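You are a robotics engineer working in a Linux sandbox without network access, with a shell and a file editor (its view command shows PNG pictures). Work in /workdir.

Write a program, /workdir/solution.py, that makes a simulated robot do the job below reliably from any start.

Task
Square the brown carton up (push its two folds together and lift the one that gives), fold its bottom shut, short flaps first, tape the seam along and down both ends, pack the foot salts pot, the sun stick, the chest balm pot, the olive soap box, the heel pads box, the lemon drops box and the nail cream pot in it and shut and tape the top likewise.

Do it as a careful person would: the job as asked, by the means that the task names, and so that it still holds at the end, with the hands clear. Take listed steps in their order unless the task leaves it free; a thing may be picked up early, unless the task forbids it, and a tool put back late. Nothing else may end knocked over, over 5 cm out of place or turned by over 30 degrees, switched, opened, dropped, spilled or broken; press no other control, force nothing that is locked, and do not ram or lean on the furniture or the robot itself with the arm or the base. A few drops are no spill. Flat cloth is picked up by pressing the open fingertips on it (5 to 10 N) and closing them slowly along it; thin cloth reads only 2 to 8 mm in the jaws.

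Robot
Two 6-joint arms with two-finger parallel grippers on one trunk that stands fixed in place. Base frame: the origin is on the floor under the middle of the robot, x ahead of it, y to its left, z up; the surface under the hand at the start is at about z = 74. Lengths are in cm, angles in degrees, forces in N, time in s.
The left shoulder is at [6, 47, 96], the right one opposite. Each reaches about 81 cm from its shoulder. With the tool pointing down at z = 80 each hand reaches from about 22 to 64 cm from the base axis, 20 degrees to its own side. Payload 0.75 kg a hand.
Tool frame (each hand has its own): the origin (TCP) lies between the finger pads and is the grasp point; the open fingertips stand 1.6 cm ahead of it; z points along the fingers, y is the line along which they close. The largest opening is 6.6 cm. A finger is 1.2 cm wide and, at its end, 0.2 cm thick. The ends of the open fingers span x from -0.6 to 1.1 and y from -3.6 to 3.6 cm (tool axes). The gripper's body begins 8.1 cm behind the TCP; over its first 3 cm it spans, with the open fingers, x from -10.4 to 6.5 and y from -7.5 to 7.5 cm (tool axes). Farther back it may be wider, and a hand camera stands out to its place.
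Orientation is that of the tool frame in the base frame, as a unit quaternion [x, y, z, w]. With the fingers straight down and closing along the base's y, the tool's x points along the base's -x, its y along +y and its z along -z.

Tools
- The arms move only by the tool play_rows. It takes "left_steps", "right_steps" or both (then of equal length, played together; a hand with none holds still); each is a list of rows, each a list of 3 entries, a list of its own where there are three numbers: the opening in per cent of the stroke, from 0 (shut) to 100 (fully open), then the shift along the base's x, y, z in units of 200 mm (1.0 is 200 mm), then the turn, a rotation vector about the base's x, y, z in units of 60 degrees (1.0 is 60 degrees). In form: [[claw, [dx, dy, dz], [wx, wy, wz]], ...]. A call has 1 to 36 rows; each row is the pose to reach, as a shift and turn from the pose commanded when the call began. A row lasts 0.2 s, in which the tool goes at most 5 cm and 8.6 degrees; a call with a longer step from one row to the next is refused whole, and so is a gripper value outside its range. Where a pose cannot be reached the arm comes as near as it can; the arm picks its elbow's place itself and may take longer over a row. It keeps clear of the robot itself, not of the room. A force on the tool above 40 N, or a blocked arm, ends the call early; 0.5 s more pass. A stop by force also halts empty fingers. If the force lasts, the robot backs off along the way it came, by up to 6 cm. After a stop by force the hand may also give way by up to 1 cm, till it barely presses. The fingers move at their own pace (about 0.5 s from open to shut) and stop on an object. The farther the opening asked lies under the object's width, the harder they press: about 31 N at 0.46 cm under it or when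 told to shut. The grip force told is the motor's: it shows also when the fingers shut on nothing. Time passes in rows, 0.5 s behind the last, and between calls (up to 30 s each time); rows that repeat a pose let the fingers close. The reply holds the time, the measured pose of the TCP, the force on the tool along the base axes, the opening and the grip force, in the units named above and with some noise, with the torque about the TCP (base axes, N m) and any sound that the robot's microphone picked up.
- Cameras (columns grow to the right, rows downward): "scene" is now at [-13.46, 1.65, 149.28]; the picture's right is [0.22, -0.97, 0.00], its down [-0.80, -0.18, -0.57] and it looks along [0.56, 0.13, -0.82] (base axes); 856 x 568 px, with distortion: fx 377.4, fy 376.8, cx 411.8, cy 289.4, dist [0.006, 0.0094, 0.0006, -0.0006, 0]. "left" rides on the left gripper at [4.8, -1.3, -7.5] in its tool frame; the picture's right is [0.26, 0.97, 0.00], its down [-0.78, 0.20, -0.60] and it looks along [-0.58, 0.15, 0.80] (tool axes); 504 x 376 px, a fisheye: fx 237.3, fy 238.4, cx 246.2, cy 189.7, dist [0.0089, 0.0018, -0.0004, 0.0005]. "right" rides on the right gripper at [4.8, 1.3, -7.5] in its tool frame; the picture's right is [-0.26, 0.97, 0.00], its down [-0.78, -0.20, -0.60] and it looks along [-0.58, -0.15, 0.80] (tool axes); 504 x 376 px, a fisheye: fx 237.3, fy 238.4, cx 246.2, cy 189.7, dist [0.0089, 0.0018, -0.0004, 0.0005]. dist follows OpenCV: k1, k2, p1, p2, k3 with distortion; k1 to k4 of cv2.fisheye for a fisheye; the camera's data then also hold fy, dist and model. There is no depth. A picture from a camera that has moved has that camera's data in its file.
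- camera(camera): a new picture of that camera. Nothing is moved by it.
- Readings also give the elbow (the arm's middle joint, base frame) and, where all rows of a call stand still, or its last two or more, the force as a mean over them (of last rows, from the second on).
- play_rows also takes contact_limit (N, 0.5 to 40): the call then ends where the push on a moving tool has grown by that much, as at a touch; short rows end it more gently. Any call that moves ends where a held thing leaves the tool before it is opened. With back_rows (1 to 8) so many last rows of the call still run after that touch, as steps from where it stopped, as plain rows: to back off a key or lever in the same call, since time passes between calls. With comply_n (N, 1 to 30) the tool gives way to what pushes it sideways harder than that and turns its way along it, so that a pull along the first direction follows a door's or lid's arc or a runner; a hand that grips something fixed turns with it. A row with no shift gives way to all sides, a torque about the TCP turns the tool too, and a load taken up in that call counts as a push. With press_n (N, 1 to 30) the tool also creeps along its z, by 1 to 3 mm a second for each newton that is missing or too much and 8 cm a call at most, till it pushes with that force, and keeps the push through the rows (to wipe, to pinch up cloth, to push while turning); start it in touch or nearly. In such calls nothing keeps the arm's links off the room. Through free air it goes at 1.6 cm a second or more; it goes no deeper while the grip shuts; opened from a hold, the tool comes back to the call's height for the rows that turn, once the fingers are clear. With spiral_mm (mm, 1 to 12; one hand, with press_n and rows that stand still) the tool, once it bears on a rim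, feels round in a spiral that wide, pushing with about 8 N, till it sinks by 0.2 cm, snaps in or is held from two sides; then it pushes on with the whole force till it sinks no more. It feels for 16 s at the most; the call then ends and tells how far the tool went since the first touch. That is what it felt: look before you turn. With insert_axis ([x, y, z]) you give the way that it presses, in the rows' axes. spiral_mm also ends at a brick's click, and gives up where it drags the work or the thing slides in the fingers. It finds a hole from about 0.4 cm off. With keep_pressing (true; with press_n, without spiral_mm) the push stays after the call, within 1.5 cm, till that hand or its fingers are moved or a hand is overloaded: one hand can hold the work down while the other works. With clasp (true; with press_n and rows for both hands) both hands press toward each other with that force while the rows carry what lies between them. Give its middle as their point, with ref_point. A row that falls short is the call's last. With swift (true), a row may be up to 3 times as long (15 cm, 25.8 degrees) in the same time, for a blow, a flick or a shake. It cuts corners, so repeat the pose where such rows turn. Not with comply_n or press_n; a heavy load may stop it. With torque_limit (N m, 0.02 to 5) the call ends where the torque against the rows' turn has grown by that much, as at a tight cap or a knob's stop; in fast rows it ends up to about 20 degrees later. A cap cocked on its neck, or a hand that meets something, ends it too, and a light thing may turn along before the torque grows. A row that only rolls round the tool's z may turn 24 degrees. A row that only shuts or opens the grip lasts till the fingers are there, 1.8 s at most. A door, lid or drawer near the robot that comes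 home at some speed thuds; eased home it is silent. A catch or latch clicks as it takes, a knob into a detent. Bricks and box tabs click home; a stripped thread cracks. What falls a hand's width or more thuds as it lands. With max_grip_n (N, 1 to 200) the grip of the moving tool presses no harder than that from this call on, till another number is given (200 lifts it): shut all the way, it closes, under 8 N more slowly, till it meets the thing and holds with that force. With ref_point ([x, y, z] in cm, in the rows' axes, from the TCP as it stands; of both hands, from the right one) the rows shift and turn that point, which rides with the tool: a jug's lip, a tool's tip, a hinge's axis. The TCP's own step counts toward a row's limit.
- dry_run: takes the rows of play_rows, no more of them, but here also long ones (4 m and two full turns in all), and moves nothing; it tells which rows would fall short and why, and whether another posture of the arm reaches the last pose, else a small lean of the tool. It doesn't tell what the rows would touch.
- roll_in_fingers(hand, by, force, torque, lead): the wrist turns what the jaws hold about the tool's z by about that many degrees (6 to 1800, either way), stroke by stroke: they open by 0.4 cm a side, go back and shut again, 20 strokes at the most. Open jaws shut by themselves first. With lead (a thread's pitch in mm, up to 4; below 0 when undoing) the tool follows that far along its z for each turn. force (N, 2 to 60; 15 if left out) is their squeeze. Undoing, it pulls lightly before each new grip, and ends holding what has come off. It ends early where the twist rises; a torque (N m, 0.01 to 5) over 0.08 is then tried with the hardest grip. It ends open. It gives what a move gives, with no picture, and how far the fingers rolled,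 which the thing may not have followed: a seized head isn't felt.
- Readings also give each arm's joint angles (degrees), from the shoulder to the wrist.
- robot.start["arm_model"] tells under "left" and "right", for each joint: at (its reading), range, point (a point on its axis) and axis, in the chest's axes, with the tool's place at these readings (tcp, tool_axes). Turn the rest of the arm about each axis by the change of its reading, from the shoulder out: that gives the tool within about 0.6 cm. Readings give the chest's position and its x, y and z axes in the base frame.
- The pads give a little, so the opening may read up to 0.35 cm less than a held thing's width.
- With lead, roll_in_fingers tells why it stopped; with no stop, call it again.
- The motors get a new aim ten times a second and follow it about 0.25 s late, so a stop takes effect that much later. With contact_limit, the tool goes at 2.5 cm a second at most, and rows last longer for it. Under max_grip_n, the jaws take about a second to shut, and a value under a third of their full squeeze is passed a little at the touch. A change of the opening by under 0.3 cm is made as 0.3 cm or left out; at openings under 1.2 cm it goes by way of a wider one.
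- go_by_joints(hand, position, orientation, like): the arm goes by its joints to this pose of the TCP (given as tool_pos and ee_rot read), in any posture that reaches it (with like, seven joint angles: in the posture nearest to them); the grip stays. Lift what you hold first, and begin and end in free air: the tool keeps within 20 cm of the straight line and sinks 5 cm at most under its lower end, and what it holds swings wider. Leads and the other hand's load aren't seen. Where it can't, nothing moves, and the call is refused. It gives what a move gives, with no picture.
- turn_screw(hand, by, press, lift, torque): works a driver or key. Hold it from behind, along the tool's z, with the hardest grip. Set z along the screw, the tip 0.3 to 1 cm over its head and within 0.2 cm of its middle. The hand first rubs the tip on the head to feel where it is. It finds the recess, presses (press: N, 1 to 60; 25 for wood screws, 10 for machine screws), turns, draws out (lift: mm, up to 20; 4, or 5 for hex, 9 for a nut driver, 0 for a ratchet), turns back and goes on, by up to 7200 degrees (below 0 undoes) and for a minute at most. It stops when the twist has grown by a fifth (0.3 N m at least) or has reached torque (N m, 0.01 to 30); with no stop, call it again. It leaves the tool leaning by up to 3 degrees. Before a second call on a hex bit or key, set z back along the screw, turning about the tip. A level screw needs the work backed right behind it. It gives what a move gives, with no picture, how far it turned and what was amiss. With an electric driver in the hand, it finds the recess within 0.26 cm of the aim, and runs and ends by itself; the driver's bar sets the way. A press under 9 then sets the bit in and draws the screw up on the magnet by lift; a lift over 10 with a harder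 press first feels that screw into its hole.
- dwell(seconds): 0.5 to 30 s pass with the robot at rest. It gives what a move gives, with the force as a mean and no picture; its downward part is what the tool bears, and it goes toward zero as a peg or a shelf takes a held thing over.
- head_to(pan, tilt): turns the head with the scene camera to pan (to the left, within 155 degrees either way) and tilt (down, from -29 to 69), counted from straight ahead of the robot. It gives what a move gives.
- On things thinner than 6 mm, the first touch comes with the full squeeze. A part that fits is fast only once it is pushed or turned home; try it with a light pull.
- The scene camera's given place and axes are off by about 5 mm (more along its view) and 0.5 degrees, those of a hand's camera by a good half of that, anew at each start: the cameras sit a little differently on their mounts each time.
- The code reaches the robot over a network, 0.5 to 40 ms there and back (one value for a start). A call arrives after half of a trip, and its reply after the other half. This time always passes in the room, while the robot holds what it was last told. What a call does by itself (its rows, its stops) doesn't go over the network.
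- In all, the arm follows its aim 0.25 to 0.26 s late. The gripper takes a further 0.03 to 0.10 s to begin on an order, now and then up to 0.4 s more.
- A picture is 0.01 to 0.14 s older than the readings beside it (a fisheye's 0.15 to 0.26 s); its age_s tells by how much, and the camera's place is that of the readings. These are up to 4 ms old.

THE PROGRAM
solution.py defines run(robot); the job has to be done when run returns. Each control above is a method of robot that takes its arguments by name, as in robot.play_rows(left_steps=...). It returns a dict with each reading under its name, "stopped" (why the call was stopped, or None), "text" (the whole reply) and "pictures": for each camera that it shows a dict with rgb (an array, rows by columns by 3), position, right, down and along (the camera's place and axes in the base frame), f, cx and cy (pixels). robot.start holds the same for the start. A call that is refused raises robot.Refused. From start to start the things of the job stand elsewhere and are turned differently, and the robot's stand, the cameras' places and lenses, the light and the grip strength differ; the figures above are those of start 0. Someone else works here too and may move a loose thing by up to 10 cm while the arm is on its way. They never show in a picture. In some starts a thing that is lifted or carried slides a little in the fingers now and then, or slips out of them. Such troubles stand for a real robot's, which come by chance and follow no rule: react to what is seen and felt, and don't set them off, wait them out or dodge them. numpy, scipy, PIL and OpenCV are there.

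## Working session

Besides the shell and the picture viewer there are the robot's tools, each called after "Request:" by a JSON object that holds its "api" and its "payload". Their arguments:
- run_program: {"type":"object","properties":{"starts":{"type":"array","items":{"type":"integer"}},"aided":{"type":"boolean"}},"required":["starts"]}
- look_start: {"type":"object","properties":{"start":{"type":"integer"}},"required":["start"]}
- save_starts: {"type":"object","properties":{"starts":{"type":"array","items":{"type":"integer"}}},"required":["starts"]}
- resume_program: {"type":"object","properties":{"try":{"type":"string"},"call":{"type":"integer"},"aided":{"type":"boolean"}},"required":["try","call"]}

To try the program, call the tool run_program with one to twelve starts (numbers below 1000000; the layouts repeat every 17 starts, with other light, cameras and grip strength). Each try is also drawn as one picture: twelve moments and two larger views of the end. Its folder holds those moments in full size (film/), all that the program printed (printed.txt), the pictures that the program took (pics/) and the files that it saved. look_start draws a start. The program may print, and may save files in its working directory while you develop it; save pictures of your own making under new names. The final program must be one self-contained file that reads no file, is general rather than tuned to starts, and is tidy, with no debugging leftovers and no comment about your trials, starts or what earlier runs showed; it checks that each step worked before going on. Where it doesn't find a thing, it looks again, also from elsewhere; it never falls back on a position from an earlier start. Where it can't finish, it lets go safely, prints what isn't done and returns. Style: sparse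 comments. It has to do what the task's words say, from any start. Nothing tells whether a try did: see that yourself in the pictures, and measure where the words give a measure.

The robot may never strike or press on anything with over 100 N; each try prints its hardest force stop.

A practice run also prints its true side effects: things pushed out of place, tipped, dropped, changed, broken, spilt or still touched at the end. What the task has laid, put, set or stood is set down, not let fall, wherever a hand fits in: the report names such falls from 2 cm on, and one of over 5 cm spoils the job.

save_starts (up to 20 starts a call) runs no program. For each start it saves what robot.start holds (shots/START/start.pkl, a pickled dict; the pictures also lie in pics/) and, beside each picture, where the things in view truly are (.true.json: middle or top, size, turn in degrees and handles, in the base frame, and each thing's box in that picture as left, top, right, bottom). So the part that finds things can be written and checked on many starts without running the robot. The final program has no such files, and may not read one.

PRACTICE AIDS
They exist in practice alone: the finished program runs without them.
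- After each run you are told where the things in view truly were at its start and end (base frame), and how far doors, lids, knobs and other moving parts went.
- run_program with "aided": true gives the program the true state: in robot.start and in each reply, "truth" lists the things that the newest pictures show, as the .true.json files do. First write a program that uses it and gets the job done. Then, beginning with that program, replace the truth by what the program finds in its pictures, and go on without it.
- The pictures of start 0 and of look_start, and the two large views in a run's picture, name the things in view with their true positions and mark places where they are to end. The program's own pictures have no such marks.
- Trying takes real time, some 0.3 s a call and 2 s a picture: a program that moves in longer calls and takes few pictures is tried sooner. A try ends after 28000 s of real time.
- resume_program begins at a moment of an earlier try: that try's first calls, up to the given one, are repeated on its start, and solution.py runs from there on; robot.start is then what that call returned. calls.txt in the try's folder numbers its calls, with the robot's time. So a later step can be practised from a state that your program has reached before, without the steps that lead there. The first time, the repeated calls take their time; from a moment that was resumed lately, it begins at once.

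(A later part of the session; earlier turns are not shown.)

```bash
cd /workdir; cat src/f_shell.py src/g_bench.py
```

```text
# ---------------------------------------------------------------- the carton's shape, and finding it in pictures

WIDE, LONG, FLAP = 7.7, 11.2, 7.65
FAR, LEFT, NEAR, RIGHT = range(4)
HINGES, INSET = vec(5.09, 4.68, 5.09, 4.68), vec(.2, .5, .2, .5)
CARTON_FLOOR = BOARD + .8
PLATFORM = vec((18.8, -99, 83.3), (18.8, 99, 83.3), (-50, 99, 83.3), (-50, -99, 83.3))


def hidden(points, eye, panels):
    """Which points lie behind any of these rectangles."""
    corner, u, v = panels[:, 0], panels[:, 1] - panels[:, 0], panels[:, 3] - panels[:, 0]
    normal, rays = np.cross(u, v), points - eye
    t = ((corner - eye) * normal).sum(1) / (rays @ normal.T + 1e-9)
    hit = eye + t[..., None] * rays[:, None] - corner
    inside = [np.abs((hit * side).sum(2) / (side * side).sum(1) - .5) < .5 for side in (u, v)]
    return (inside[0] & inside[1] & (t > 0) & ((1 - t) * np.linalg.norm(rays, axis=1)[:, None] > .7)).any(1)


class Carton:
    """x runs across the seam, y along it, z out of the end that is worked on. Flaps count inward from upright."""

    def __init__(self, stance, x, y, yaw, skew=0, flaps=(0, 0, 0, 0)):
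        self.stance, self.numbers = stance, vec(x, y, yaw, skew, *flaps)
        self.place, self.yaw, self.skew, self.flaps = self.numbers[:2], yaw, skew, self.numbers[4:]
        self.R = rz(yaw) @ ry(-90 * (stance == 'lying'))
        self.centre = vec(x, y, BOARD + {'lying': .2 + WIDE * cos(skew), 'bottom up': 12.75, 'upright': 5.25}[stance])
        self.top = self.centre + HINGES[LEFT] * self.R[:, 2]

    @property
    def shut(self):
        return self.flaps.min() > 80

    def at(self, pose):
        """The true pose for one that is given from the middle between the short flaps' hinges."""
        return Pose(self.top + self.R @ pose.p, self.R @ pose.R, pose.grip, pose.push and (self.R @ pose.push[0], pose.push[1]))

    def panels(self):
        """The corners of the four flaps, the four walls and, while they are open, the other end's flaps."""
        start = vec((1, -1), (1, 1), (-1, 1), (-1, -1)) @ vec((WIDE * cos(self.skew), -WIDE * sin(self.skew), 0), (0, LONG, 0))
        end = np.roll(start, -1, 0)
        along = (end - start) / np.linalg.norm(end - start, axis=1)[:, None]
        up = np.outer(HINGES, Z)
        a, b = start + along * INSET[:, None], end - along * INSET[:, None]
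        out = FLAP * (np.outer(cos(self.flaps), Z) + sin(self.flaps)[:, None] * np.cross(Z, along))
        panels = [(a + up, b + up, b + up + out, a + up + out), (start - up, end - up, end + up, start + up)]
        if self.stance != 'upright':
            panels.append((a - up, b - up, b - up - FLAP * Z, a - up - FLAP * Z))
        return self.centre + np.concatenate([np.stack(corners, 1) for corners in panels]) @ self.R.T

    def encloses(self, points):
        return (np.abs((points[..., :2] - self.place) @ self.R[:2, :2]) < (WIDE, LONG)).all(-1) & (self.stance == 'upright')

    def block(self):
        corners = (self.panels.reshape(-1, 3) - self.centre) @ self.R
        low, high = corners.min(0) - .2, corners.max(0) + .2
        return Block(self.centre + self.R @ (low + high) / 2, self.R, (high - low) / 2)

    def blocks(self):
        blocks = []
        for a, b, c, d in self.panels:
            blocks.append(Block((a + c) / 2, frame(d - a, b - a), vec(.2, math.dist(a, b) / 2, math.dist(a, d) / 2)))
        return blocks

    def sketch(self, view, flaps=range(4)):
        """Its edges as a view shows them, with those of these flaps only."""
        blend, panel, kind = outline(len(self.panels))
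        points = np.einsum('npc,ncx->npx', blend, self.panels[panel])
        shown = ~hidden(points[:, 1], view.p, np.vstack([self.panels, [PLATFORM]])) & ((panel > 3) | np.isin(panel, flaps))
        return sketch(view, Edges(points, kind), shown)

    def changed(self, by):
        x, y, yaw, skew, *flaps = self.numbers + by
        return Carton(self.stance, x, y, yaw, skew, flaps)

    def with_flaps(self, flaps):
        return Carton(self.stance, *self.numbers[:4], flaps)

    def likeness(self, view, flap):
        """How well a view bears out this flap: edges round it, and none across its face."""
        a, b, c, d = self.panels[flap]
        rim = edges([(d, c, EITHER, 5), (a, d, EITHER, 3), (b, c, EITHER, 3)])
        face = a + np.linspace(.12, .88, 5)[:, None, None] * (b - a) + np.linspace(.12, .9, 14)[:, None] * (d - a)
        drawn, pixels = sketch(view, rim, ~hidden(rim.points[:, 1], view.p, self.panels)), view.project(face)
        seen = ~hidden(face.reshape(-1, 3), view.p, self.panels).reshape(5, -1) * sample(view.clear, pixels)
        steps = (np.linalg.norm(np.diff(sample(view.tone, pixels), axis=1), axis=2) * seen[:, 1:] * seen[:, :-1]).max(1)
        facing = min(1, 4 * abs(unit(np.cross(b - a, d - a)) @ unit(view.p - c)))
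        off = np.arange(-4, 4.1, .5) * math.dist(view.p, c) / view.focal[0]
        edge = (responses(drawn, 4)[1] * np.exp(-off ** 2 / .18)).max(1) - .4 * drawn.shown * sample(view.clear, drawn.pixels[:, 1])
        return edge.sum() - facing * (steps ** 2 / (steps ** 2 + .02)).sum()

    def gapes(self, views):
        """Whether the views show a long flap standing open."""
        best = [sum(self.changed((angle - self.flaps[flap]) * np.eye(8)[4 + flap]).likeness(view, flap) for view in views)
                for flap in (FAR, NEAR) for angle in range(16, 61, 3)]; print('gapes', max(best))
        return max(best) > 2.5

    def taped(self, view):
        """At which places, from the right wall over the seam to the left wall, a view shows tape on both sides of the middle."""
        along = np.r_[-14.2, -12.8, np.linspace(-10, 10, 9), 12.8, 14.2]
        down = (np.abs(along) - LONG - .15).clip(0)
        middles = self.top + np.column_stack([0 * along, along - np.sign(along) * down, .55 - down]) @ self.R.T
        normals = np.where(down[:, None] > 0, np.outer(np.sign(along), self.R[:, 1]), Z)
        pixels = view.project(middles[:, None] + np.outer((-5.6, -.7, .7, 5.6), self.R[:, 0]))
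        orange, clear = sample(cv2.blur(view.tone, (3, 3)), pixels)[..., 1:].sum(2), sample(view.clear, pixels) > 0
        card = np.where(clear, orange, np.inf)[:, ::3].min(1)
        facing = ((view.p - middles) * normals).sum(1) > .25 * np.linalg.norm(view.p - middles, axis=1)
        return facing & clear[:, 1:3].all(1) & (orange[:, 1:3].min(1) > card + .25)

    def fitted(self, views, spread, flaps=range(4), reach=24):
        """The carton near this one that suits the views best, and the share of its edges that they show."""
        free = np.flatnonzero(spread)

        def model(x):
            carton = self.changed(x @ np.eye(8)[free])
            return [carton.sketch(view, flaps) for view in views]

        x, score = search(model, np.zeros(len(free)), vec(*spread)[free], reach)
        return self.changed(x @ np.eye(8)[free]), score.sum()

    def with_flaps_found(self, views):
        carton = self
        for flap in (NEAR, LEFT, RIGHT, FAR, NEAR):
            options = [carton.changed((angle - carton.flaps[flap]) * np.eye(8)[4 + flap]) for angle in range(int(min(self.flaps[flap], 0)) - 16, 101, 2)]
            scores = [sum(option.likeness(view, flap) for view in views) - abs(option.flaps[flap] - self.flaps[flap]) / 60 for option in options]
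            carton = options[int(np.argmax(scores))]
        return carton

    def found(self, views, within=1):
        """The carton as the views show it, if it is not far from this guess."""
        lying = self.stance == 'lying'
        loose = not lying and not self.shut
        spread = (2.5, 2.5, 6, 12 if lying else 4 * (self.stance != 'upright'), 0, 0, 0, 0)
        starts = [(0, 0, 0)] + [np.multiply(way, (5, 5, 14)) * within for way in itertools.product((-1, 0, 1), repeat=3)
                                if 0 < np.abs(way).sum() <= within]
        fits = [self.changed((*start, 0, 0, 0, 0, 0)).fitted(views, spread, range(4 * (not loose))) for start in starts]
        carton = max(fits, key=lambda fit: fit[1])[0]
        if loose:
            carton = carton.with_flaps_found(views)
        return carton.fitted(views, (.6, .6, 2, spread[3] / 2) + (4 * loose,) * 4, reach=6)


@functools.cache
def outline(count):
    """The pieces of the edges of so many panels: how each is blended from its panel's corners, the panel, the kind."""
    corner, lines, panel = np.eye(4), [], []
    for i in range(count):
        across = 4 if i % 2 else 6
        sides = ((0, 1, across), (1, 2, 3), (2, 3, across)) if i // 4 == 1 else ((1, 2, 2), (2, 3, across), (3, 0, 2))
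        lines += [(corner[a], corner[b], EITHER, n) for a, b, n in sides]
        panel += [i] * sum(n for _, _, n in sides)
    blend, kind = edges(lines)
    return blend, np.array(panel), kind


# ---------------------------------------------------------------- the bench and what stands on it

class Bench:
    """Knows where things are, and looks for them."""

    def __init__(self, robot):
        self.body = Body(robot)
        self.left, self.right = self.body.left, self.body.right
        self.items = goods()
        self.board = self.flat = self.gun = self.gun_home = self.gun_hold = self.carton = None
        self.steepest, self.strips = 68, []

    def park(self, *arms):
        for arm in arms:
            self.body.travel(arm, Pose(vec(31, 41 * arm.sign, 108), DOWN, STROKE))

    def get_ready(self):
        body = self.body
        body.things = {'bench': between_corners((0, -70, 0), (110, 70, 86)), 'sheet': between_corners((64, -70, 0), (110, 70, 104))}
        body.take(body.robot.head_to(pan=0, tilt=50))
        self.park(self.left, self.right)
        scene = body.look()
        board, flat = find_bench(scene)
        body.furniture = furniture(board[1])
        shots = {side: [] for side in SIDE}
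        for arm in (self.left, self.right):
            for q in SURVEY:
                body.travel(arm, arm.pose_at(vec(*q)))
                shots[arm.side].append((body.look(arm), arm.joints))
            self.park(arm)
        self.board, self.flat = fit_errors(body, scene, shots, board, flat)
        for arm in (self.left, self.right):
            for view, joints in shots[arm.side]:
                view.p, view.R = arm.eye(view, joints)
            body.wood[arm.side] = wood_tone([view for view, _ in shots[arm.side]], self.board)
        scene.p, scene.R = scene.nudged(body.head)
        body.wood['scene'] = wood_tone([scene], self.board)
        body.furniture.insert(0, Block(vec(*self.board[:2], TABLE), rz(self.board[2]), vec(17, 47, BOARD - TABLE)))
        body.things = {'sheet': find_sheet(scene)}
        self.note_flat(self.flat)
        self.note_gun(find_gun([scene], self.board + (2, -39, 0)))

    def note_flat(self, flat):
        self.flat = flat
        self.body.things['carton'] = Block(vec(*flat[:2], BOARD), rz(flat[2]), vec(12.8, 18.6, 1.4))

    def note_gun(self, gun):
        if gun is None:
            raise Failed('the tape gun is not to be seen')
        self.gun = gun
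        self.body.things.update(gun_blocks(gun))

    def floor(self, points):
        """The height of what bears a thing under each point."""
        sheet = self.body.things['sheet']
        on_board = (np.abs((points[..., :2] - self.board[:2]) @ rz(self.board[2])[:2, :2]) < (17, 47)).all(-1)
        depth, across, _ = np.moveaxis((points - sheet.centre) @ sheet.axes, -1, 0)
        slope = np.where(np.abs(across) < sheet.half[1], points[..., 2] - (depth + sheet.half[0]) / sheet.axes[2, 0], 0)
        inside = self.carton.encloses(points) if self.carton else False
        return np.maximum(np.where(inside, CARTON_FLOOR, np.where(on_board, BOARD, TABLE)), slope)

    def look(self, arm=None):
        view = self.body.look(arm)
        view.hide(*(block for name, block in self.body.things.items() if name in GUN_PARTS))
        return view

    def peek(self, arm, point, views=(), distance=15, side=(0, 0, 0)):
        """A hand's view of a point, from that side, or from another than these views."""
        blocks, options = self.body.obstacles(), []
        for heading, tilt, far in itertools.product(range(-150, 151, 30), (10, 30, 50, 70), (0, 8)):
            R = rz(heading) @ ry(-tilt) @ DOWN
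            pose = Pose(point - (distance + far) * R[:, 2], R, STROKE)
            sight = unit(point - pose.p - R @ (4.8, 0, -7.5))
            alike = sum(max(0, unit(point - view.p) @ sight - .6) for view in views) + sight @ side
            options += [(400 * alike + 5 * far + tilt / 3 + np.abs(q - arm.q).max() / 3, q) for q in arm.postures(pose, 8)]
        for _, q in sorted(options, key=lambda option: option[0]):
            if gap(arm.balls(q), blocks) > 3:
                self.body.travel(arm, arm.pose_at(q)._replace(grip=STROKE))
                return self.look(arm)
        raise Failed(f'the {arm.side} hand gets no view of {point.round()}')

    def arm_for(self, point):
        return self.left if point[1] > 0 else self.right

    def note(self, item):
        self.body.things[item.name] = item.block()

    def places_of(self, item, view):
        """Where a view may show an item, the likeliest first."""
        found = [(item.fit([view], self.floor, place), item.centre, item.axes) for place in item.likely_places(view, self.floor)]
        found.sort(key=lambda entry: -entry[0])
        return [entry for i, entry in enumerate(found)
                if entry[0] > .5 and all(np.linalg.norm(entry[1] - earlier[1]) > 3 for earlier in found[:i])]

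    def take_stock(self):
        scene = self.look()
        for item in sorted(self.items, key=lambda item: item.mark not in GAUDY):
            for _, item.centre, item.axes in self.places_of(item, scene)[:1]:
                item.views = [scene]
                self.note(item)

    def outlooks(self):
        """Views of the whole bench: the head's, then the hands'."""
        self.park(self.left, self.right)
        yield self.look()
        for arm in (self.left, self.right):
            for x, y in ((58, 14), (55, 34), (36, 36), (30, 10)):
                yield self.peek(arm, vec(x, self.board[1] + y * arm.sign, 77), distance=22)
            self.park(arm)

    def inspect(self, item, view):
        """Takes a close look where a view has shown an item; says whether it is there."""
        place, views = item.centre, [view]
        arm = self.arm_for(place)
        self.note(item)
        self.park(self.body.other(arm))
        for _ in range(2):
            views.append(self.peek(arm, place, views))
            score = item.fit(views, self.floor, place)
            if item.tilt < 1 and score > 1:
                break
        self.note(item)
        item.known = score > .7 and item.shows_in(views[-1])
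        item.views = views if item.known else []
        return item.known

    def find(self, item):
        if item.views and self.inspect(item, item.views[0]):
            return
        for view in self.outlooks():
            for _, item.centre, item.axes in self.places_of(item, view):
                if self.inspect(item, view):
                    return
        self.body.things.pop(item.name, None)
        raise Failed(f'the {item.name} is not to be found')
```

```bash
cd /workdir; cat src/h_goods.py src/l_pack.py src/m_job.py src/dev.py
```

```text
# ---------------------------------------------------------------- moving the goods

Move = namedtuple('Move', 'worth arm hold put rise')
GENTLE, FIRM = {'max_grip_n': 12}, {'max_grip_n': 200}

# In the order of packing: the place across and along the carton, the hand's heading there, and the turn of its grip.
PLACES = {'chest balm pot': (-4, .7, 145, 0), 'nail cream pot': (4.6, -.5, -21, 0), 'lemon drops box': (-3.6, -6.4, 223, 90),
          'heel pads box': (-3.9, 7.3, 131, 0), 'foot salts pot': (3.4, -7.2, -48, 0), 'olive soap box': (2.8, 5.7, 75, 0),
          'sun stick': (.1, -3, -90, 0)}
LEANING, OVER_THE_FLAPS = ry(-30) @ DOWN, 18


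def packing_holds(item):
    end, spin = np.sign(item.axes[2, 2]), PLACES[item.name][3]
    turns = [ry(90 - 90 * end) @ rz(spin + more) @ LEANING for more in range(0, 360, 15 if item.round else 180)]
    return [tip_at(end * (item.size[2] / 2 - 1.4) * Z + R[:, 2], R, min(STROKE, item.width(R) + 3)) for R in turns]


def held_at(item, hold):
    return hold._replace(p=item.centre + item.axes @ hold.p, R=item.axes @ hold.R)


def pick_way(pick):
    z = pick.R[:, 2]
    return [shifted(pick, -8 * z), pick, shifted(pick, 5 * unit(2 * Z - z))]


class Porter(Bench):
    def leeway(self, arm, way, blocks, least=.2):
        """The room that the arm has along a way, in cm; its joints' room counts too."""
        for q in sorted(arm.postures(way[1], 3), key=room, reverse=True):
            if gap(padded(arm.balls(q, way[1].grip)), blocks) < least:
                break
            (before, a), (after, b) = arm.follow(q, way[:1]), arm.follow(q, way[2:])
            if min(a, b) > 3:
                return min(a / 6, b / 6, gap(padded(np.vstack([arm.balls(p, way[1].grip) for p in before + after])), blocks))
        return -1

    def picks(self, item, arm, wanted=lambda pitch: True):
        """The best way to take an item at each pitch and depth, with its worth."""
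        blocks, found = self.body.obstacles(item.name), []
        for pitch, worth, holds in item.holds():
            options = []
            for hold in holds if wanted(pitch) else ():
                pick = held_at(item, hold)
                if pick.R[2, 2] < -.05 and abs(pick.R[2, 1]) < .6:
                    leeway = self.leeway(arm, pick_way(pick), blocks)
                    if leeway > .2:
                        options.append((worth + min(leeway, 1.5) + min(hold.grip - item.width(hold.R), 2.5) / 2 - 2 * abs(pick.R[2, 1])
                                        - np.abs(arm.posture(pick, arm.q) - arm.q).max() / 600, pitch, hold))
            found += sorted(options, key=lambda option: -option[0])[:1]
        return sorted(found, key=lambda option: -option[0])

    def put_at(self, item, hold, R, place, loose=1.8):
        """The tool's pose that sets an item down there, with the tool turned so."""
        axes = R @ hold.R.T
        centre = vec(*place, self.floor(vec(*place, 0)) + np.abs(axes[2]) @ item.size / 2)
        return Pose(centre + axes @ hold.p, R, min(STROKE, item.width(hold.R) + loose))

    def is_stored(self, item):
        x, y, _ = item.centre
        return item.tilt < 1 and abs(y - self.board[1]) > 39 and math.hypot(x - 6, abs(y) - 47) < 52

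    def free_places(self, item, arm, xs, ys):
        others = [block for name, block in self.body.things.items() if name != item.name]
        places = [rz(self.board[2])[:2, :2] @ (x, y * arm.sign) + self.board[:2] for y in ys for x in xs]
        return [place for place in places if 25 < place[0] < 54 and gap(vec((*place, 77, 5)), others) > 0]

    def packing_hold(self, item):
        """The best way for the right hand to take a standing item so that it can go into the carton, if there is one."""
        blocks, best, most = self.body.obstacles(item.name), None, .5
        for hold in packing_holds(item) if item.tilt < 1 else ():
            leeway = self.leeway(self.right, pick_way(held_at(item, hold)), blocks, most)
            if most < min(leeway, 2):
                best, most = hold, min(leeway, 2)
        return best

    def plan_move(self, item, stands):
        """Stands the item on either end at one of an arm's stands, handy for packing if it can; else lays it down to take it anew."""
        moves, blocks = [], self.body.obstacles(item.name)
        for arm in (self.left, self.right):
            if item.centre[1] * arm.sign < -14:
                continue
            spare = self.free_places(item, arm, (6, 9, 3, 12, 0, -8, -11), (26, 29, 32, 23, 36, 40, 52))
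            ends = ((0, 0, stands(arm)), (180, .3, stands(arm)), (90, 4, spare), (-90, 4, spare))
            for (worth, pitch, hold), (quarter, cost, places) in itertools.product(self.picks(item, arm), ends):
                lean, worth = wrap(pitch - quarter), worth - cost - .5 * (arm is self.right)
                for place, heading in itertools.product(places, (0, 180, 90, -90, 45, -45, 135, -135)):
                    if abs(lean) > 75 or any(move.worth >= worth for move in moves):
                        break
                    put = self.put_at(item, hold, rz(heading) @ ry(lean) @ DOWN, place)
                    if self.leeway(arm, [shifted(put, 7 * Z), put], blocks, .5) > .5:
                        handy = quarter % 180 or place[1] > 20 or self.packing_hold(item.held(put, hold))
                        moves.append(Move(worth - 1.5 * (not handy), arm, hold, put, 7))
        return max(moves, key=lambda move: move.worth, default=None)

    def carrying(self, arm):
        return len(arm.holds) > 0 and arm.opening > arm.span - .7

    def take(self, item, move):
        body, arm, hold = self.body, move.arm, move.hold
        planned = held_at(item, hold)
        body.travel(arm, pick_way(planned)[0], pick_way(planned)[1:])
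        body.settle(arm)
        view = self.look(arm); was = item.centre; ok = item.track(view); itemlog(self, item, was, ok)
        if not ok:
            raise Failed(f'the {item.name} is not where it was')
        above, pick, lifted = pick_way(held_at(item, hold))
        if not body.move(arm, [between(above, pick, .4), pick], speed=1.5, options=GENTLE):
            raise Failed(f'the hand met something at the {item.name}')
        if math.dist(arm.pose.p, pick.p) < 1.5:
            body.settle(arm, within=.3)
        body.grip(arm, 0)
        if abs(arm.opening - item.width(hold.R)) > .8:
            raise Failed(f'the hand missed the {item.name}')
        del body.things[item.name]
        arm.span, arm.holds = arm.opening, carried(item.balls(), Pose(-hold.p @ hold.R, hold.R.T))
        body.move(arm, lifted._replace(grip=0), speed=2)

    def bring(self, item, move):
        """Carries the item to above its place; returns the hand's view there and the hold that it shows."""
        body, arm = self.body, move.arm
        for again in (True, True, False):
            try:
                if self.carrying(arm):
                    body.travel(arm, shifted(move.put, move.rise * Z)._replace(grip=0), [move.put])
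                break
            except Failed:
                if not again:
                    raise
        if not self.carrying(arm):
            raise Failed(f'the {item.name} slipped')
        view = self.look(arm)
        hold = item.hold_seen(view, arm.pose, move.hold); holdlog(self, item, arm, move.hold, hold)
        return view, hold

    def set_down(self, item, arm, hold, put):
        """Lowers the item to its place and opens the fingers; they stay just above it."""
        body = self.body
        body.move(arm, shifted(put, 1.6 * Z)._replace(grip=0), speed=2)
        if math.dist(arm.pose.p, arm.aim.p) > 1.5 or not self.carrying(arm):
            raise Failed(f'the {item.name} met something on its way down')
        body.settle(arm, within=.3)
        body.move(arm, shifted(put, -.15 * Z)._replace(grip=0), speed=.5, hold=1)
        body.grip(arm, put.grip)
        arm.empty()
        vars(item).update(vars(item.held(put, hold)))
        self.note(item)
        body.move(arm, [shifted(put, 2 * Z), shifted(put, 7 * Z)], speed=2)

    @contextlib.contextmanager
    def holding(self, item, move):
        """Takes an item for a move. After a mishap the hand lets go, and the item counts as lost."""
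        self.park(self.body.other(move.arm))
        try:
            self.take(item, move)
            yield
        except Failed:
            item.views, item.known = [], False
            self.let_go(move.arm)
            raise

    def shift(self, item, stands):
        move = self.plan_move(item, stands)
        if move is None:
            raise Failed(f'no hand can take the {item.name}')
        with self.holding(item, move):
            hold, planned = self.bring(item, move)[1], item.held(move.put, move.hold)
            R = planned.axes @ hold.R
            if self.leeway(move.arm, [move.arm.aim, self.put_at(item, hold, R, planned.centre[:2])], self.body.obstacles(), 0) <= 0:
                R = move.put.R
            self.set_down(item, move.arm, hold, self.put_at(item, hold, R, planned.centre[:2]))

    def let_go(self, arm):
        """Backs off after a mishap. What is still held is lowered till it stands."""
        body = self.body
        if self.carrying(arm):
            drop = min(gap(carried(arm.holds, arm.pose), body.furniture[:2]), 30)
            body.move(arm, shifted(arm.pose, -drop * Z), speed=.5, options={'contact_limit': 8})
        body.move(arm, arm.aim._replace(grip=STROKE, push=None))
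        arm.empty()
        for back in pick_way(arm.aim)[::-2]:
            if arm.follow(arm.q, [back])[1] > 0 and body.move(arm, back, speed=2):
                break

    def persevere(self, item, done, step, tries=6):
        """Takes steps with an item till it is done; says whether it is."""
        for _ in range(tries):
            try:
                if not item.known:
                    self.find(item)
                if not done(item):
                    step(item)
                if done(item):
                    return True
            except Failed as trouble:
                print(f'Once more: {trouble}.')
        return False

    def store(self, item):
        self.shift(item, lambda arm: self.free_places(item, arm, range(13, -17, -2), (42, 51.5)))

    def clear_bench(self):
        """Stands all the goods out of the carton's way."""
        self.take_stock()
        left = sorted(self.items, key=lambda item: -item.centre[0] if item.views else 0)
        for check in (True, False, False):
            left = [item for item in left if not self.persevere(item, self.is_stored, self.store, 4)]
            self.park(self.left, self.right)
            if check:
                scene = self.look()
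                for item in self.items:
                    if item not in left and not item.shows_in(scene):
                        item.views, item.known = [], False
                        left.append(item)
        if left:
            raise Failed(f'the {left[0].name} could not be cleared out of the way')


# ---------------------------------------------------------------- packing

class Packer(Turner):
    def place_in_carton(self, item, hold, planned):
        """The tool's pose that stands the item at its place; it was to be held as planned, and is held so."""
        u, v, heading, _ = PLACES[item.name]
        R = self.carton.R @ rz(heading) @ LEANING @ planned.R.T @ hold.R
        return self.put_at(item, hold, R, (self.carton.centre + self.carton.R @ (u, v, 0))[:2], 1.1)

    def hand_over(self, item):
        """Stands the item where the right hand can take it for packing."""
        between_arms = [vec(max(26, self.board[0] - 13) + x, y) for x, y in ((0, 9), (0, 11), (2, 11), (0, 7))]
        right = self.free_places(item, self.right, (-8, -11, 6, 9, 3, 12), (26, 29, 23))
        self.shift(item, lambda arm: between_arms if arm is self.left else right)

    def put_in(self, item, planned):
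        body, arm = self.body, self.right
        move = Move(0, arm, planned, self.place_in_carton(item, planned, planned), OVER_THE_FLAPS)
        with self.holding(item, move):
            view, hold = self.bring(item, move)
            views = [self.look(), view]
            for view in views:
                view.hide(item.held(arm.pose, hold).block())
            carton, score = self.carton.fitted(views, (1, 1, 2, 0, 2, 1, 2, 1), reach=12); cartonlog(self, carton, score, views)
            self.note_carton(carton)
            put = self.place_in_carton(item, hold, planned)
            body.move(arm, [shifted(put, up * Z)._replace(grip=0) for up in (OVER_THE_FLAPS, 10)], speed=2)
            body.settle(arm)
            self.set_down(item, arm, hold, put)
        was = item.centre; ok = item.track(self.look(arm)); itemlog(self, item, was, ok)
        body.move(arm, shifted(put, 15 * Z))

    def is_packed(self, item):
        return self.carton.encloses(item.centre) and (item.centre + item.corners @ item.axes.T)[:, 2].max() < self.carton.top[2]

    def pack(self, item):
        hold = self.packing_hold(item)
        if hold is None:
            self.hand_over(item)
        else:
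            self.put_in(item, hold)

    def pack_all(self):
        self.put_in_place()
        self.set_long_flaps(46, 35, 70)
        for item in sorted(self.items, key=lambda item: list(PLACES).index(item.name)):
            if not self.persevere(item, self.is_packed, self.pack):
                raise Failed(f'the {item.name} could not be packed')


# ---------------------------------------------------------------- the job

class Job(Packer):
    def stages(self):
        return [('finding the bench', self.get_ready), ('clearing the goods out of the way', self.clear_bench),
                ('squaring the carton up', self.square_up), ('standing it up', self.stand_up),
                ('folding and taping its bottom', self.seal), ('turning it over', self.turn_over),
                ('packing the goods', self.pack_all), ('folding and taping its top', self.seal),
                ('drawing the hands back', lambda: self.park(self.left, self.right))]

    def recover(self):
        """After a mishap the hands let go and draw back."""
        if self.right.load:
            self.put_gun_back()
        for arm in (self.left, self.right):
            self.let_go(arm)
        self.park(self.left, self.right)
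        if self.carton:
            self.see_carton()

    def do(self, stage):
        for tries_left in (2, 1, 0):
            try:
                return stage()
            except Failed as trouble:
                if not tries_left:
                    raise
                print(f'Once more: {trouble}.')
                self.recover()
import pickle, base64, zlib
np.set_printoptions(precision=2, suppress=True, linewidth=160)
def fm(v, n=1): return '(' + ','.join(f'{x:.{n}f}' for x in v) + ')'
say=print
def print(*a,**k):
    with open('log.txt','a') as o: say(*a,file=o,**k)
    if a and isinstance(a[0],str) and a[0][:4] in ('STOP','SHOR','Once'): say(*[str(x)[:90] for x in a])
class Spy:
    """dev wrapper: keeps the newest truth, logs everything"""
    def __init__(s, robot): s.merge = None; s._r = robot; s.start = robot.start; s.Refused = robot.Refused; s.T = {}; s.last = robot.start; s.n = CALL0; s.tag = ''; s.note(robot.start)
    def note(s, r):
        if r.get('truth'): s.T = {t['name'].replace('brown carton ', ''): t for t in r['truth']}
        if s.merge is not None and r.get('truth'): s.merge.update(s.T)
        if 'time_s' in r: s.last = r
    def __getattr__(s, k):
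        f = getattr(s._r, k)
        def g(**a):
            r = f(**a); s.n += 1; s.note(r)
            if r.get('stopped'): print('STOP', s.n, r['stopped'][:150])
            for key in r:
                if 'reach' in key: print('SHORT', s.n, key[:10], r[key])
            if k == 'camera':
                c = r['pictures'][a['camera']]
                with open('shots.pkl', 'ab') as o: pickle.dump((s.n, s.tag, a['camera'], {**c, 'rgb': cv2.imencode('.png', c['rgb'])[1]}, r.get('truth'), {k: v for k, v in s.last.items() if k not in ('pictures', 'text', 'truth')}), o)
            return r
        return g
def flatten(o,seen):
    if isinstance(o,(Spy,View)): return None
    if isinstance(o,tuple) and hasattr(o,'_fields'): return ('#T',type(o).__name__,[flatten(x,seen) for x in o])
    if type(o).__name__ in globals() and hasattr(o,'__dict__') and not isinstance(o,np.ndarray):
        if id(o) in seen: return ('#R',id(o))
        seen.add(id(o)); return ('#O',type(o).__name__,id(o),{k:flatten(v,seen) for k,v in o.__dict__.items() if not callable(v)})
    if isinstance(o,dict): return {k:flatten(v,seen) for k,v in o.items()}
    if isinstance(o,(list,tuple)): return type(o)(flatten(x,seen) for x in o)
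    return o
def unflatten(o,seen):
    if isinstance(o,tuple) and o and isinstance(o[0],str) and o[0][:1]=='#':
        if o[0]=='#T': return globals()[o[1]](*[unflatten(x,seen) for x in o[2]])
        if o[0]=='#R': return seen[o[1]]
        x=seen[o[2]]=object.__new__(globals()[o[1]]); x.__dict__.update({k:unflatten(v,seen) for k,v in o[3].items()}); return x
    if isinstance(o,dict): return {k:unflatten(v,seen) for k,v in o.items()}
    if isinstance(o,(list,tuple)): return type(o)(unflatten(x,seen) for x in o)
    return o
def save(j,name): pickle.dump((j.body.robot.n,flatten(j,set())),open(f'ck_{name}.pkl','wb'))
def restore(blob,robot):
    j=unflatten(pickle.loads(zlib.decompress(base64.b64decode(blob)))[1],{}); j.body.robot=robot; return j
def flaps(b):
    return ' '.join(f"{''.join(w[0] for w in n.split()[:2])}={t['now']:.0f}" for n, t in sorted(b.robot.T.items()) if 'flap' in n)
def tbox(b, end='bottom'):
    T = b.robot.T; P = {k: vec(*T[f'{k} {end} flap']['pivot']) for k in ('left', 'right', 'front', 'back') if f'{k} {end} flap' in T}
    if 'left' in P and 'right' in P: c = (P['left'] + P['right']) / 2; n = unit((P['left'] - P['right']) * vec(1, 1, 0))
    else: c = (P['front'] + P['back']) / 2 - .4 * Z; n = unit(np.cross(Z, P['back'] - P['front']))
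    return c, n * np.sign(n @ vec(-.5, 1, 0))
def guntrue(b):
    t = b.robot.T['red tape gun']; h = vec(*t['handles'][0]); d = unit(vec(*t['centre']) - h)
    w = unit(np.cross(d, -b.right.pose.R[:, 1])); u = turn(-10.2 * w) @ d; G = np.column_stack([u, np.cross(w, u), w])
    return h + 23.5 * u - 3.3 * G[:, 1], G
END='bottom'
def tcart(T):
    """true state from the truth list: walls and flaps"""
    s=''
    for n in ('left wall','right wall'):
        if n in T: s=f"a={T[n]['now']:.0f}"; break
    else:
        if 'back wall' in T: s=f"a={180-T['back wall']['now']:.0f}"
    s+=' '+' '.join(f"{''.join(w[0] for w in n.split()[:2])}={t['now']:.0f}" for n,t in sorted(T.items()) if 'flap' in n and (abs(t['now'])>1.5 or END in n))
    if 'brown carton' in T: t=T['brown carton']; s+=f" C{t['centre']} y{t['yaw']} t{t['tilt']}"
    return s
def dev(j,tag,cam='scene'):
    r=j.body.robot; r.tag=tag; r.camera(camera=cam)
    print(r.n,tag,*[f"{a.side[0]}{fm(a.pose.p-a.aim.p)}o{a.opening:.1f}" for a in (j.left,j.right)],tcart(r.T),*j.body.sounds); j.body.sounds=[]
Job.dev=dev
_see=Folder.see_carton
def see_logged(j,*arms):
    r=j.body.robot; r.tag='seen'; r.merge={}; c=_see(j,*arms); T,r.merge=r.merge,None; print(r.n,'seen',fm(j.carton.numbers),f'{j.score:.0f} |',tcart(T)); arms or save(j,f'c{r.n}'); return c
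Folder.see_carton=see_logged
def seen(j,*arms): return j.see_carton(*arms)
def gunlog(j,tag):
    r=j.body.robot; r.tag=str(tag); r.camera(camera='scene'); c=j.carton; a=j.right; h=j.gun_hold
    s=f'{r.n} {tag} read{fm((a.pose.p+a.pose.R@(-h.p@h.R)-c.top)@c.R)}'
    try:
        c1,n1=tbox(j.body,END)
        if 'left '+END+' flap' not in r.T and not ('front '+END+' flap' in r.T): raise KeyError
        j.tb=c1,n1
    except KeyError: c1,n1=getattr(j,'tb',(c.top,c.R[:,1]))
    if 'red tape gun' in r.T:
        o,G=guntrue(j.body); B=np.column_stack([np.cross(n1,Z),n1,Z]); u=G[:,0]@B; ut=G[:,0]@a.pose.R
        s+=f' true{fm((o-c1)@B)} lean{atan(-u[1],-u[2]):.0f} side{57*u[0]:.0f} droop{atan(ut[2],ut[0]):.0f} box{fm(((c1-c.top)@c.R)[:2])}'
    print(s,flaps(j.body)[:17],*j.body.sounds); j.body.sounds=[]
_take=Body.take
def take_logged(s,reply):
    row=[]
    for h,a in s.arms.items():
        q=np.delete(vec(*reply[h+'_joint angles']),2); qc=min(inverse(h,a.sent.p,a.sent.R) or [q],key=lambda x:np.abs(wrap(x-q)).max())
        if h+'_ft_force' in reply: row.append((h,q,wrap(qc-q),vec(*reply[h+'_ft_force']),vec(*reply[h+'_wrist_torque']),a.aim.push))
    if isinstance(s.robot,Spy):
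        with open('forces.pkl','ab') as o: pickle.dump((s.robot.n,reply['stopped'],row),o)
    return _take(s,reply)
Body.take=take_logged
def itemlog(j,it,was,ok):
    r=j.body.robot; t=r.T.get(it.name); R=j.carton.R if j.carton else np.eye(3)
    print(r.n,it.name[:4],ok,f'{it.score:.2f}',fm(it.centre),'seen',fm((it.centre-was)@R),f'tilt{it.tilt:.0f}',*(['true',fm((vec(*t['centre'])+(CX,0,0)-was)@R),f"tilt{t['tilt']}"] if t else []))
CX=-.3
def cartonlog(j,c,score,views):
    r=j.body.robot; print(r.n,'carton',fm(c.numbers),f'{score:.0f}',r.T.get('inside',{}).get('top'),r.T.get('inside',{}).get('yaw'))
def holdlog(j,it,arm,hold,h):
    r=j.body.robot; P=arm.pose; a,b=it.held(P,hold),it.held(P,h); t=r.T.get(it.name)
    print(r.n,'hold',it.name[:4],f'{it.score:.2f} o{arm.opening:.1f}',fm((b.centre-a.centre)@P.R),f'tilt{b.tilt:.0f}',*(['true',fm((vec(*t['centre'])+(CX,0,0)-a.centre)@P.R),f"tilt{t['tilt']}"] if t else []))
_pers=Porter.persevere
def pers(j,*a):
    ok=_pers(j,*a); save(j,f'c{j.body.robot.n}'); return ok
Porter.persevere=pers
def safe(f):
    def g(*a):
        try: return f(*a)
        except Exception as e: print('logger',f.__name__,repr(e))
    return g
itemlog,holdlog,cartonlog,gunlog,tcart=map(safe,(itemlog,holdlog,cartonlog,gunlog,tcart)); Job.dev=safe(dev)
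_inspect=Bench.inspect
def inspect_logged(j,it,view):
    r=j.body.robot; r.tag='inspect'; ok=_inspect(j,it,view); t=r.T.get(it.name); print(r.n,'inspect',it.name[:4],ok,fm(it.centre),f'tilt{it.tilt:.0f}',*([t['centre'],t['tilt']] if t else [])); return ok
Bench.inspect=inspect_logged
```

```bash
cd /workdir; cat src/i_fold.py
```

```text
# ---------------------------------------------------------------- squaring and folding

FOLD_A, FOLD_B, FOLD_C = 18.5, -3.5, -18.4
WORK = {'bottom up': vec(35, -12.5, 44), 'upright': vec(41.3, -12, 43)}
HOLDING = (-2.8, 3.3, 1.1)
WATCH = {'left': Pose(vec(34, 21, 109), rz(-80) @ ry(-10) @ DOWN, STROKE), 'right': Pose(vec(40, -37, 109), rz(90) @ ry(-10) @ DOWN, STROKE)}


def flipped(way):
    return [pose._replace(R=pose.R @ rz(180)) for pose in way]


def pinch_way(pose, grip=4.5, back=8):
    pose = pose._replace(grip=grip)
    return [shifted(pose, -back * pose.R[:, 2]), pose]


def on_flap(flap, bend, lean=0, along=0, radius=5.2, grip=0, tilt=None):
    """Pinches a flap that is bent inward so far. Lean turns the hand in the flap's plane, tilt is its own bend."""
    F = rz(90 * (flap - LEFT))
    hinge = vec(along, (WIDE, LONG)[flap % 2], HINGES[flap] - HINGES[LEFT])
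    return tip_at(F @ (hinge + rx(bend) @ (0, 0, radius)), F @ rx(bend if tilt is None else tilt) @ ry(lean) @ DOWN, grip)


def overbend(rest, goal):
    """How far a flap has to be bent, so that it springs back to a goal."""
    return rest + (goal - rest + 7.6) / .53


def twisting(flap, rest, goal, lean, tilt):
    """Pinches a flap with the hand tilted so much more, and bends it inward."""
    def pinch(bend, tilt=None):
        return on_flap(flap, bend, lean, -.6 * sin(lean), tilt=tilt)

    peak = overbend(rest, goal)
    way = pinch_way(pinch(rest, rest + tilt), STROKE, 7) + [pinch(rest + tilt / 2, rest + tilt)]
    way += [pinch(bend) for bend in (*np.linspace(rest + max(tilt, 25), peak, 3), (goal + peak) / 2)]
    return way + pinch_way(pinch(goal + 6), 4, 9)[::-1]


def straddling(k, inward, up, roll=0, grip=STROKE, press=0, pitch=32):
    """One finger's tip over the short flap at end k, the other outside the near long flap."""
    span = -X * cos(roll) + vec(0, -k * sin(pitch), cos(pitch)) * sin(roll)
    R = frame((0, -k * cos(pitch), -sin(pitch)), -k * span)
    return tip_at(vec(-4, k * (LONG - inward), up) + span * (grip / 2 + .1), R, grip, (-press * Z, TIP * Z))


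def latching_way(k, rest):
    """One finger folds the short flap and bears on the carton; the other rolls the long flap over it; both let go."""
    def touch(bend, off=.6):
        return 5.6 * sin(bend) - off * cos(bend), 5.6 * cos(bend) + off * sin(bend)

    fold = [(-4, 10), (-3, touch(rest, 2)[1]), *(touch(bend) for bend in np.linspace(rest, 105, 8)), (4.3, -1.6, 0, STROKE, 12)]
    roll = [(4.3 - 1.8 * t, -1.6 + 1.2 * t, 90 * t, min(STROKE, 9 - 4.8 * t), 12) for t in np.linspace(0, 1, 7)[1:]]
    leave = [(2.5, -.4, 85, STROKE, 4), (0, .8, 85), (-4, 3.5, 80), (-6, 10, 60)]
    return [straddling(k, *step) for step in fold + roll + leave]


def poking(k, slant, out, radius, off):
    """Shut fingers from end k at the far (k = 1) or near long flap, when that is bent out so far; off counts inward."""
    pitch, heading = slant
    along = -1.2 * np.clip(1 - out / 60, 0, 1) * (off > 0)
    point = (k * (WIDE + radius * sin(out) - off * cos(out)), k * along, .4 + radius * cos(out) + off * sin(out))
    return tip_at(point, rz(heading) @ frame((0, -k * cos(pitch), -sin(pitch)), k * X), 0)


def bending_out(rest, goal):
    """Steps for poking that leave a flap, which rests so far out, at a goal."""
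    to = max(overbend(rest, goal), 2 * goal + 8)
    leave = [(.8 * to - 4, 5.5, .5), (goal + 8, 5.5, 1), (goal - 10, 6, 3), (goal - 20, 12, 3)]
    return [(rest, 10, 2.8), (rest, 5.5, 2.6), *((out, 5.5, .3) for out in np.linspace(rest, to, 11)), *leave]


def bending_in(rest, goal):
    leave = [(goal - 15, 5.8, -1.2), (goal + 6, 6, -2), (goal + 6, 9, -2), (goal + 6, 11, -2)]
    return [(rest - 12, 12.5, -3), (rest, 7.2, -2.8), *((out, 5.8, -1.2) for out in np.linspace(rest, goal - 34, 11)), *leave]


def over_flaps(x, y, z, press=0):
    """Shut fingers that lie slantwise across the long flaps."""
    d = -vec(sin(50), cos(50), 0)
    return tip_at((x, y, z), frame(d * cos(19) - Z * sin(19), np.cross(d, Z)), 0, (-press * Z, TIP * Z))


def sweeping(rest):
    """Steps for over_flaps that push the far long flap in, ride over its edge and come to lie across both."""
    arc = [(WIDE - 5.5 * sin(bend) + off * cos(bend), -1, .9 + 5.5 * cos(bend) + off * sin(bend))
           for bend, off in ((rest, 3), *((bend, .2) for bend in np.linspace(rest, max(rest, 50), 5)))]
    return [(arc[0][0] + 3, 4, 12), *arc, (.5, -1, 6), (-1.5, 2, 6), (-3, 3.8, 5.7), (-4.4, 4.4, 4.6), (-4.4, 4.4, 3.2)]


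class Folder(Porter):
    def note_carton(self, carton):
        self.carton = carton
        self.body.things['carton'] = carton.block()

    def watch(self, *arms):
        """Draws these hands back to where they overlook the carton; returns their views and the head's."""
        for arm in arms:
            self.body.travel(arm, WATCH[arm.side])
        return [self.look()] + [self.look(arm) for arm in arms]

    def see_carton(self, *arms):
        """Finds the carton near where it should be; looks again, and farther round, if it doesn't show well."""
        for within in (1, 2):
            views = self.watch(*arms or (self.left, self.right))
            carton, score = self.carton.found(views, within); self.score = score
            if score > 22 * len(views):
                self.note_carton(carton)
                return views
        raise Failed('the carton is not to be made out')

    def both(self, way, **how):
        """Moves both hands; the way is a function of the arm."""
        return self.body.go(**{arm.side: way(arm) for arm in (self.left, self.right)}, **how)

    def follow(self, ways, part, **how):
        return self.body.go(**{side: way[part] for side, way in ways.items()}, **how)

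    def roomiest(self, arm, ways, enough=1.2, touched=('carton',), spare=lambda way: np.inf):
        """The first of these ways that leaves the arm enough room, else the one that leaves most."""
        blocks, best, most = self.body.obstacles(*touched), None, 0
        for way in ways:
            room_left = min(enough, spare(way))
            if room_left > most:
                room_left = min(room_left, self.leeway(arm, way, blocks, most))
            if room_left > most:
                best, most = way, room_left
        if best is None:
            raise Failed(f'the {arm.side} arm has no room at the {next(iter(touched))}')
        return best

    def beside(self, flap, way):
        """The room between a hand that works on this flap and the other flaps."""
        others = [block for i, block in enumerate(self.carton.blocks()[:4]) if i != flap]
        return min(gap(hand_balls(pose, pose.grip), others) for pose in filled(way))

    def approach(self, **ways):
        """Brings the hands to where their ways begin, from above if there is no plain route."""
        body = self.body
        for side, way in ways.items():
            try:
                body.travel(body.arms[side], way[0], way[1:])
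            except Failed:
                body.travel(body.arms[side], shifted(way[0], 9 * Z), way)
                body.move(body.arms[side], way[0])
        body.settle(*(body.arms[side] for side in ways))

    def open_out(self, fork):
        """Pushes the two folds together and swings the one that gives up and over."""
        body, F = self.body, rz(self.flat[2])

        def tips(k, y, z, inward=0, up=0):
            grip = .25 if k > 0 else fork
            point = F @ (0, y + k * .4 * (grip + .4), z + .3 * (grip + .4)) + (*self.flat[:2], BOARD)
            return tip_at(point, F @ rx(-36 * k) @ DOWN, grip, (F @ (0, -k * inward, up), TIP * Z))

        def swing(angle, inward=0, up=0):
            return tips(-1, FOLD_B - 15 * cos(angle), 15 * sin(angle), inward, up)

        edge = {1: FOLD_A, -1: FOLD_C}
        rise = ((8, 22, 10), (15, 17, 7), (25, 14, 4), (40, 10, 0), (55, 8, 0), (70, 7, 0), (85, 5, -5))
        over = [swing(angle, 0, -20) for angle in (95, 110, 120, 128)]
        back = [swing(angle, 0, -7) for angle in (120, 110, 100)] + [swing(96)._replace(grip=3)]
        self.approach(left=[tips(1, FOLD_A + 2, 4), tips(1, FOLD_A, 0)], right=[tips(-1, FOLD_C - 2, 4), *(swing(*s) for s in rise), *over])
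        self.both(lambda arm: tips(arm.sign, edge[arm.sign] + 1.8 * arm.sign, 0, 0, -9), speed=1.2)
        self.both(lambda arm: [tips(arm.sign, edge[arm.sign], 0, push, -9) for push in (3, 22)], speed=.4)
        body.go(left=[tips(1, FOLD_A, 0, push, -9) for _, push, _ in rise], right=[swing(*step) for step in rise], speed=.7)
        body.go(left=tips(1, FOLD_A + 1, 0), right=over[0], speed=1)
        body.move(self.left, [tips(1, FOLD_A + 8, 4), tips(1, FOLD_A + 14, 22)]); self.dev('away')
        body.move(self.right, over[1:], speed=1, hold=2); self.dev('over')
        body.move(self.right, back, speed=1, hold=2); self.dev('back')
        body.move(self.right, [shifted(back[-1], F @ (0, -y, z)) for y, z in ((2.5, 1), (4, 3.5), (10, 8))], speed=1)

    def square_up(self):
        for fork in (1.15, 1.4, .9, 1.15, 1.6):
            if self.carton:
                break
            self.park(self.left, self.right)
            self.note_flat(find_flat(self.look(), self.flat))
            self.open_out(fork)
            self.note_carton(Carton('lying', *(rz(self.flat[2]) @ (0, 5.5, 0))[:2] + self.flat[:2], self.flat[2], 4))
            try:
                self.see_carton()
            except Failed:
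                self.carton = None
        if self.carton is None or abs(self.carton.skew) > 20:
            raise Failed('the carton does not open out')

    def carry(self, arm, flap, holds, goal):
        """Takes the carton by a flap, in the best of these ways, and stands it at a goal."""
        start, ways = self.carton, []
        corners = (start.panels.reshape(-1, 3) - start.centre) @ start.R
        for hold, dip in holds:
            way = pinch_way(start.at(hold._replace(R=ry(dip) @ hold.R)))
            for t, clear in [(t, 2.5) for t in np.linspace(0, 1, 11)] + [(1, 1), (1, -.2)]:
                R = rz(start.yaw + (goal.yaw - start.yaw) * t) @ ry(-90 * (1 - t) * (start.stance == 'lying'))
                centre = vec(*start.place + (goal.place - start.place) * t, BOARD + clear - (corners @ R.T)[:, 2].min())
                way.append(Pose(centre + R @ (hold.p + HINGES[LEFT] * Z), R @ ry(dip * max(0, 1 - 3 * t)) @ hold.R, 0))
            ways.append(way)
        way = self.roomiest(arm, ways, spare=lambda way: self.beside(flap, way[:2]))
        self.approach(**{arm.side: way})
        self.body.move(arm, way[1], speed=1.5, options=FIRM)
        self.body.grip(arm, 0); self.dev('pinch')
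        held = .1 < arm.opening < .9
        if held:
            self.body.move(arm, way[2:-1], speed=1.6, spin=6); self.dev('carried')
            self.body.move(arm, way[-1], speed=.5, hold=1)
            self.note_carton(goal)
        self.body.grip(arm, 4)
        self.body.move(arm, pinch_way(arm.aim, 4, 9)[0], speed=2)
        return held

    def stand_up(self):
        skew = self.carton.skew
        holds = [on_flap(FAR, 0, lean, along + WIDE * sin(skew), 3.3) for lean, along in ((-30, 0), (-15, -2.5), (-45, 0), (-30, 2.5))]
        holds = [(hold, dip) for dip in (0, 8, 15, 22) for hold in holds + flipped(holds)]
        held = self.carton.stance != 'lying' or self.carry(self.left, FAR, holds, Carton('bottom up', *WORK['bottom up'], skew))
        self.see_carton()
        if not held:
            raise Failed('the hand missed the flap')

    def twist(self, flap, goal):
        """Pinches a flap and bends it inward: a push would tip the carton, or fold the tube flat. Says whether it gave."""
        body, carton = self.body, self.carton
        arm = self.left if flap == FAR else self.right
        ways = [twisting(flap, carton.flaps[flap], goal, lean, tilt) for tilt in (10, 20, 30) for lean in (0, -14, 14, -25, 25)]
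        ways = [[carton.at(pose) for pose in each] for way in ways for each in (way, flipped(way))]
        way = self.roomiest(arm, ways, spare=lambda way: self.beside(flap, way) + .5)
        self.approach(**{arm.side: way})
        body.move(arm, way[1], speed=2, options=FIRM)
        body.move(arm, way[2], hold=3); self.dev('pinch')
        gave = body.move(arm, way[3], speed=1, spin=4) and arm.opening < .9; self.dev('begun')
        if gave:
            body.move(arm, way[4:6], speed=1, spin=4, hold=2); self.dev('twist')
            body.move(arm, way[6:8], speed=1, spin=5, hold=2)
            self.note_carton(carton.with_flaps(np.where(np.arange(4) == flap, goal, carton.flaps)))
        body.move(arm, way[8:] if gave else way[1::-1], speed=2)
        self.see_carton()
        return gave

    def poke(self, bending, goals):
        """Bends both long flaps at once, so that the pushes cancel; the goals count outward."""
        carton, ways = self.carton, {}
        for arm, flap, goal in zip((self.left, self.right), (FAR, NEAR), goals):
            options = [[carton.at(poking(arm.sign, slant, *step)) for step in bending(-carton.flaps[flap], goal)]
                       for slant in ((55, -30), (45, -40), (50, -15), (60, 0), (40, -20))]
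            ways[arm.side] = self.roomiest(arm, options + [flipped(way) for way in options])
        self.approach(**ways)
        self.follow(ways, slice(1, 2), speed=1.5); self.dev('in')
        self.follow(ways, slice(2, -4), speed=.9, hold=2); self.dev('bent')
        self.follow(ways, slice(-4, None), speed=1.5)
        self.note_carton(carton.with_flaps((-goals[0], carton.flaps[LEFT], -goals[1], carton.flaps[RIGHT])))
        self.see_carton()

    def set_long_flaps(self, goal, least, most):
        """Bends the long flaps to a goal, counted outward, unless they are between these angles."""
        for _ in range(6):
            out = -self.carton.flaps[[FAR, NEAR]]
            if out.min() < least:
                self.poke(bending_out, np.maximum(out, goal))
            elif out.max() <= most:
                return
            elif out.min() > goal + 20:
                self.poke(bending_in, (goal, goal))
            else:
                self.twist((FAR, NEAR)[out.argmax()], -goal)
        raise Failed('the long flaps do not stay where they are bent')

    def borne(self, *arms):
        """Whether these hands, which press down, have met something at the height that was meant."""
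        return all(abs(arm.pose.p[2] - arm.aim.p[2] - .4) < 1.4 for arm in arms)

    def hold_down(self, *steps, speed=1.2):
        return self.body.move(self.left, [self.carton.at(over_flaps(*step)) for step in steps], speed=speed)

    def latching_ways(self):
        ways = {}
        for arm, flap in ((self.left, LEFT), (self.right, RIGHT)):
            way = [self.carton.at(pose) for pose in latching_way(arm.sign, self.carton.flaps[flap])]
            ways[arm.side] = self.roomiest(arm, (way, flipped(way)))
        return ways

    def fold_flaps(self):
        """Folds the short flaps and the near long one; the right hand keeps them so till the left has brought the far one."""
        body, carton, ways = self.body, self.carton, self.latching_ways()
        self.approach(**ways)
        if not (self.follow(ways, slice(1, 11), speed=1, hold=1) and (self.dev('arc') or self.borne(self.left, self.right))):
            self.follow(ways, slice(9, None, -1), speed=1.2)
            return False
        self.follow(ways, slice(11, 17), speed=1, spin=6, hold=1); self.dev('roll')
        body.move(self.left, ways['left'][17:], speed=1.2); self.dev('left out')
        self.note_carton(carton.with_flaps((carton.flaps[FAR], 88, 66, 95)))
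        self.see_carton(self.left)
        latched = self.carton.flaps[NEAR] > 35
        if latched:
            sweep = sweeping(self.carton.flaps[FAR])
            self.approach(left=[self.carton.at(over_flaps(*step)) for step in sweep])
            latched = self.hold_down(*sweep[1:]); self.dev('across')
        body.move(self.right, ways['right'][17:], speed=1.2); self.dev('right out')
        if latched:
            latched = self.hold_down(HOLDING, (*HOLDING, 20), speed=1) and self.borne(self.left); self.dev('down')
        if latched:
            self.note_carton(self.carton.with_flaps((90,) * 4))
        return latched

    def reopened(self):
        """Draws the left hand away from flaps that are not fast, and sees how they have sprung back."""
        if self.left.aim.push:
            self.hold_down(HOLDING, (2, 3, 5), (12, 4, 12))
        self.note_carton(self.carton.with_flaps((20, 45, 20, 45)))
        self.see_carton()

    def make_ready_to_fold(self):
        """Gets the long flaps out of the short ones' way, and braces the open tube by creasing those."""
        self.put_in_place(3)
        self.set_long_flaps(4, -1.7 if self.carton.flaps[[LEFT, RIGHT]].min() < 12 else -15, 14)
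        for flap in (LEFT, RIGHT) * 3 * (self.carton.stance == 'bottom up'):
            if self.carton.flaps[flap] < 12 and not self.twist(flap, 22):
                self.set_long_flaps(7, 3, 14)
        if self.carton.stance == 'bottom up' and self.carton.flaps[[LEFT, RIGHT]].min() < 12:
            raise Failed('the short flaps do not bend')
        self.put_in_place()
```

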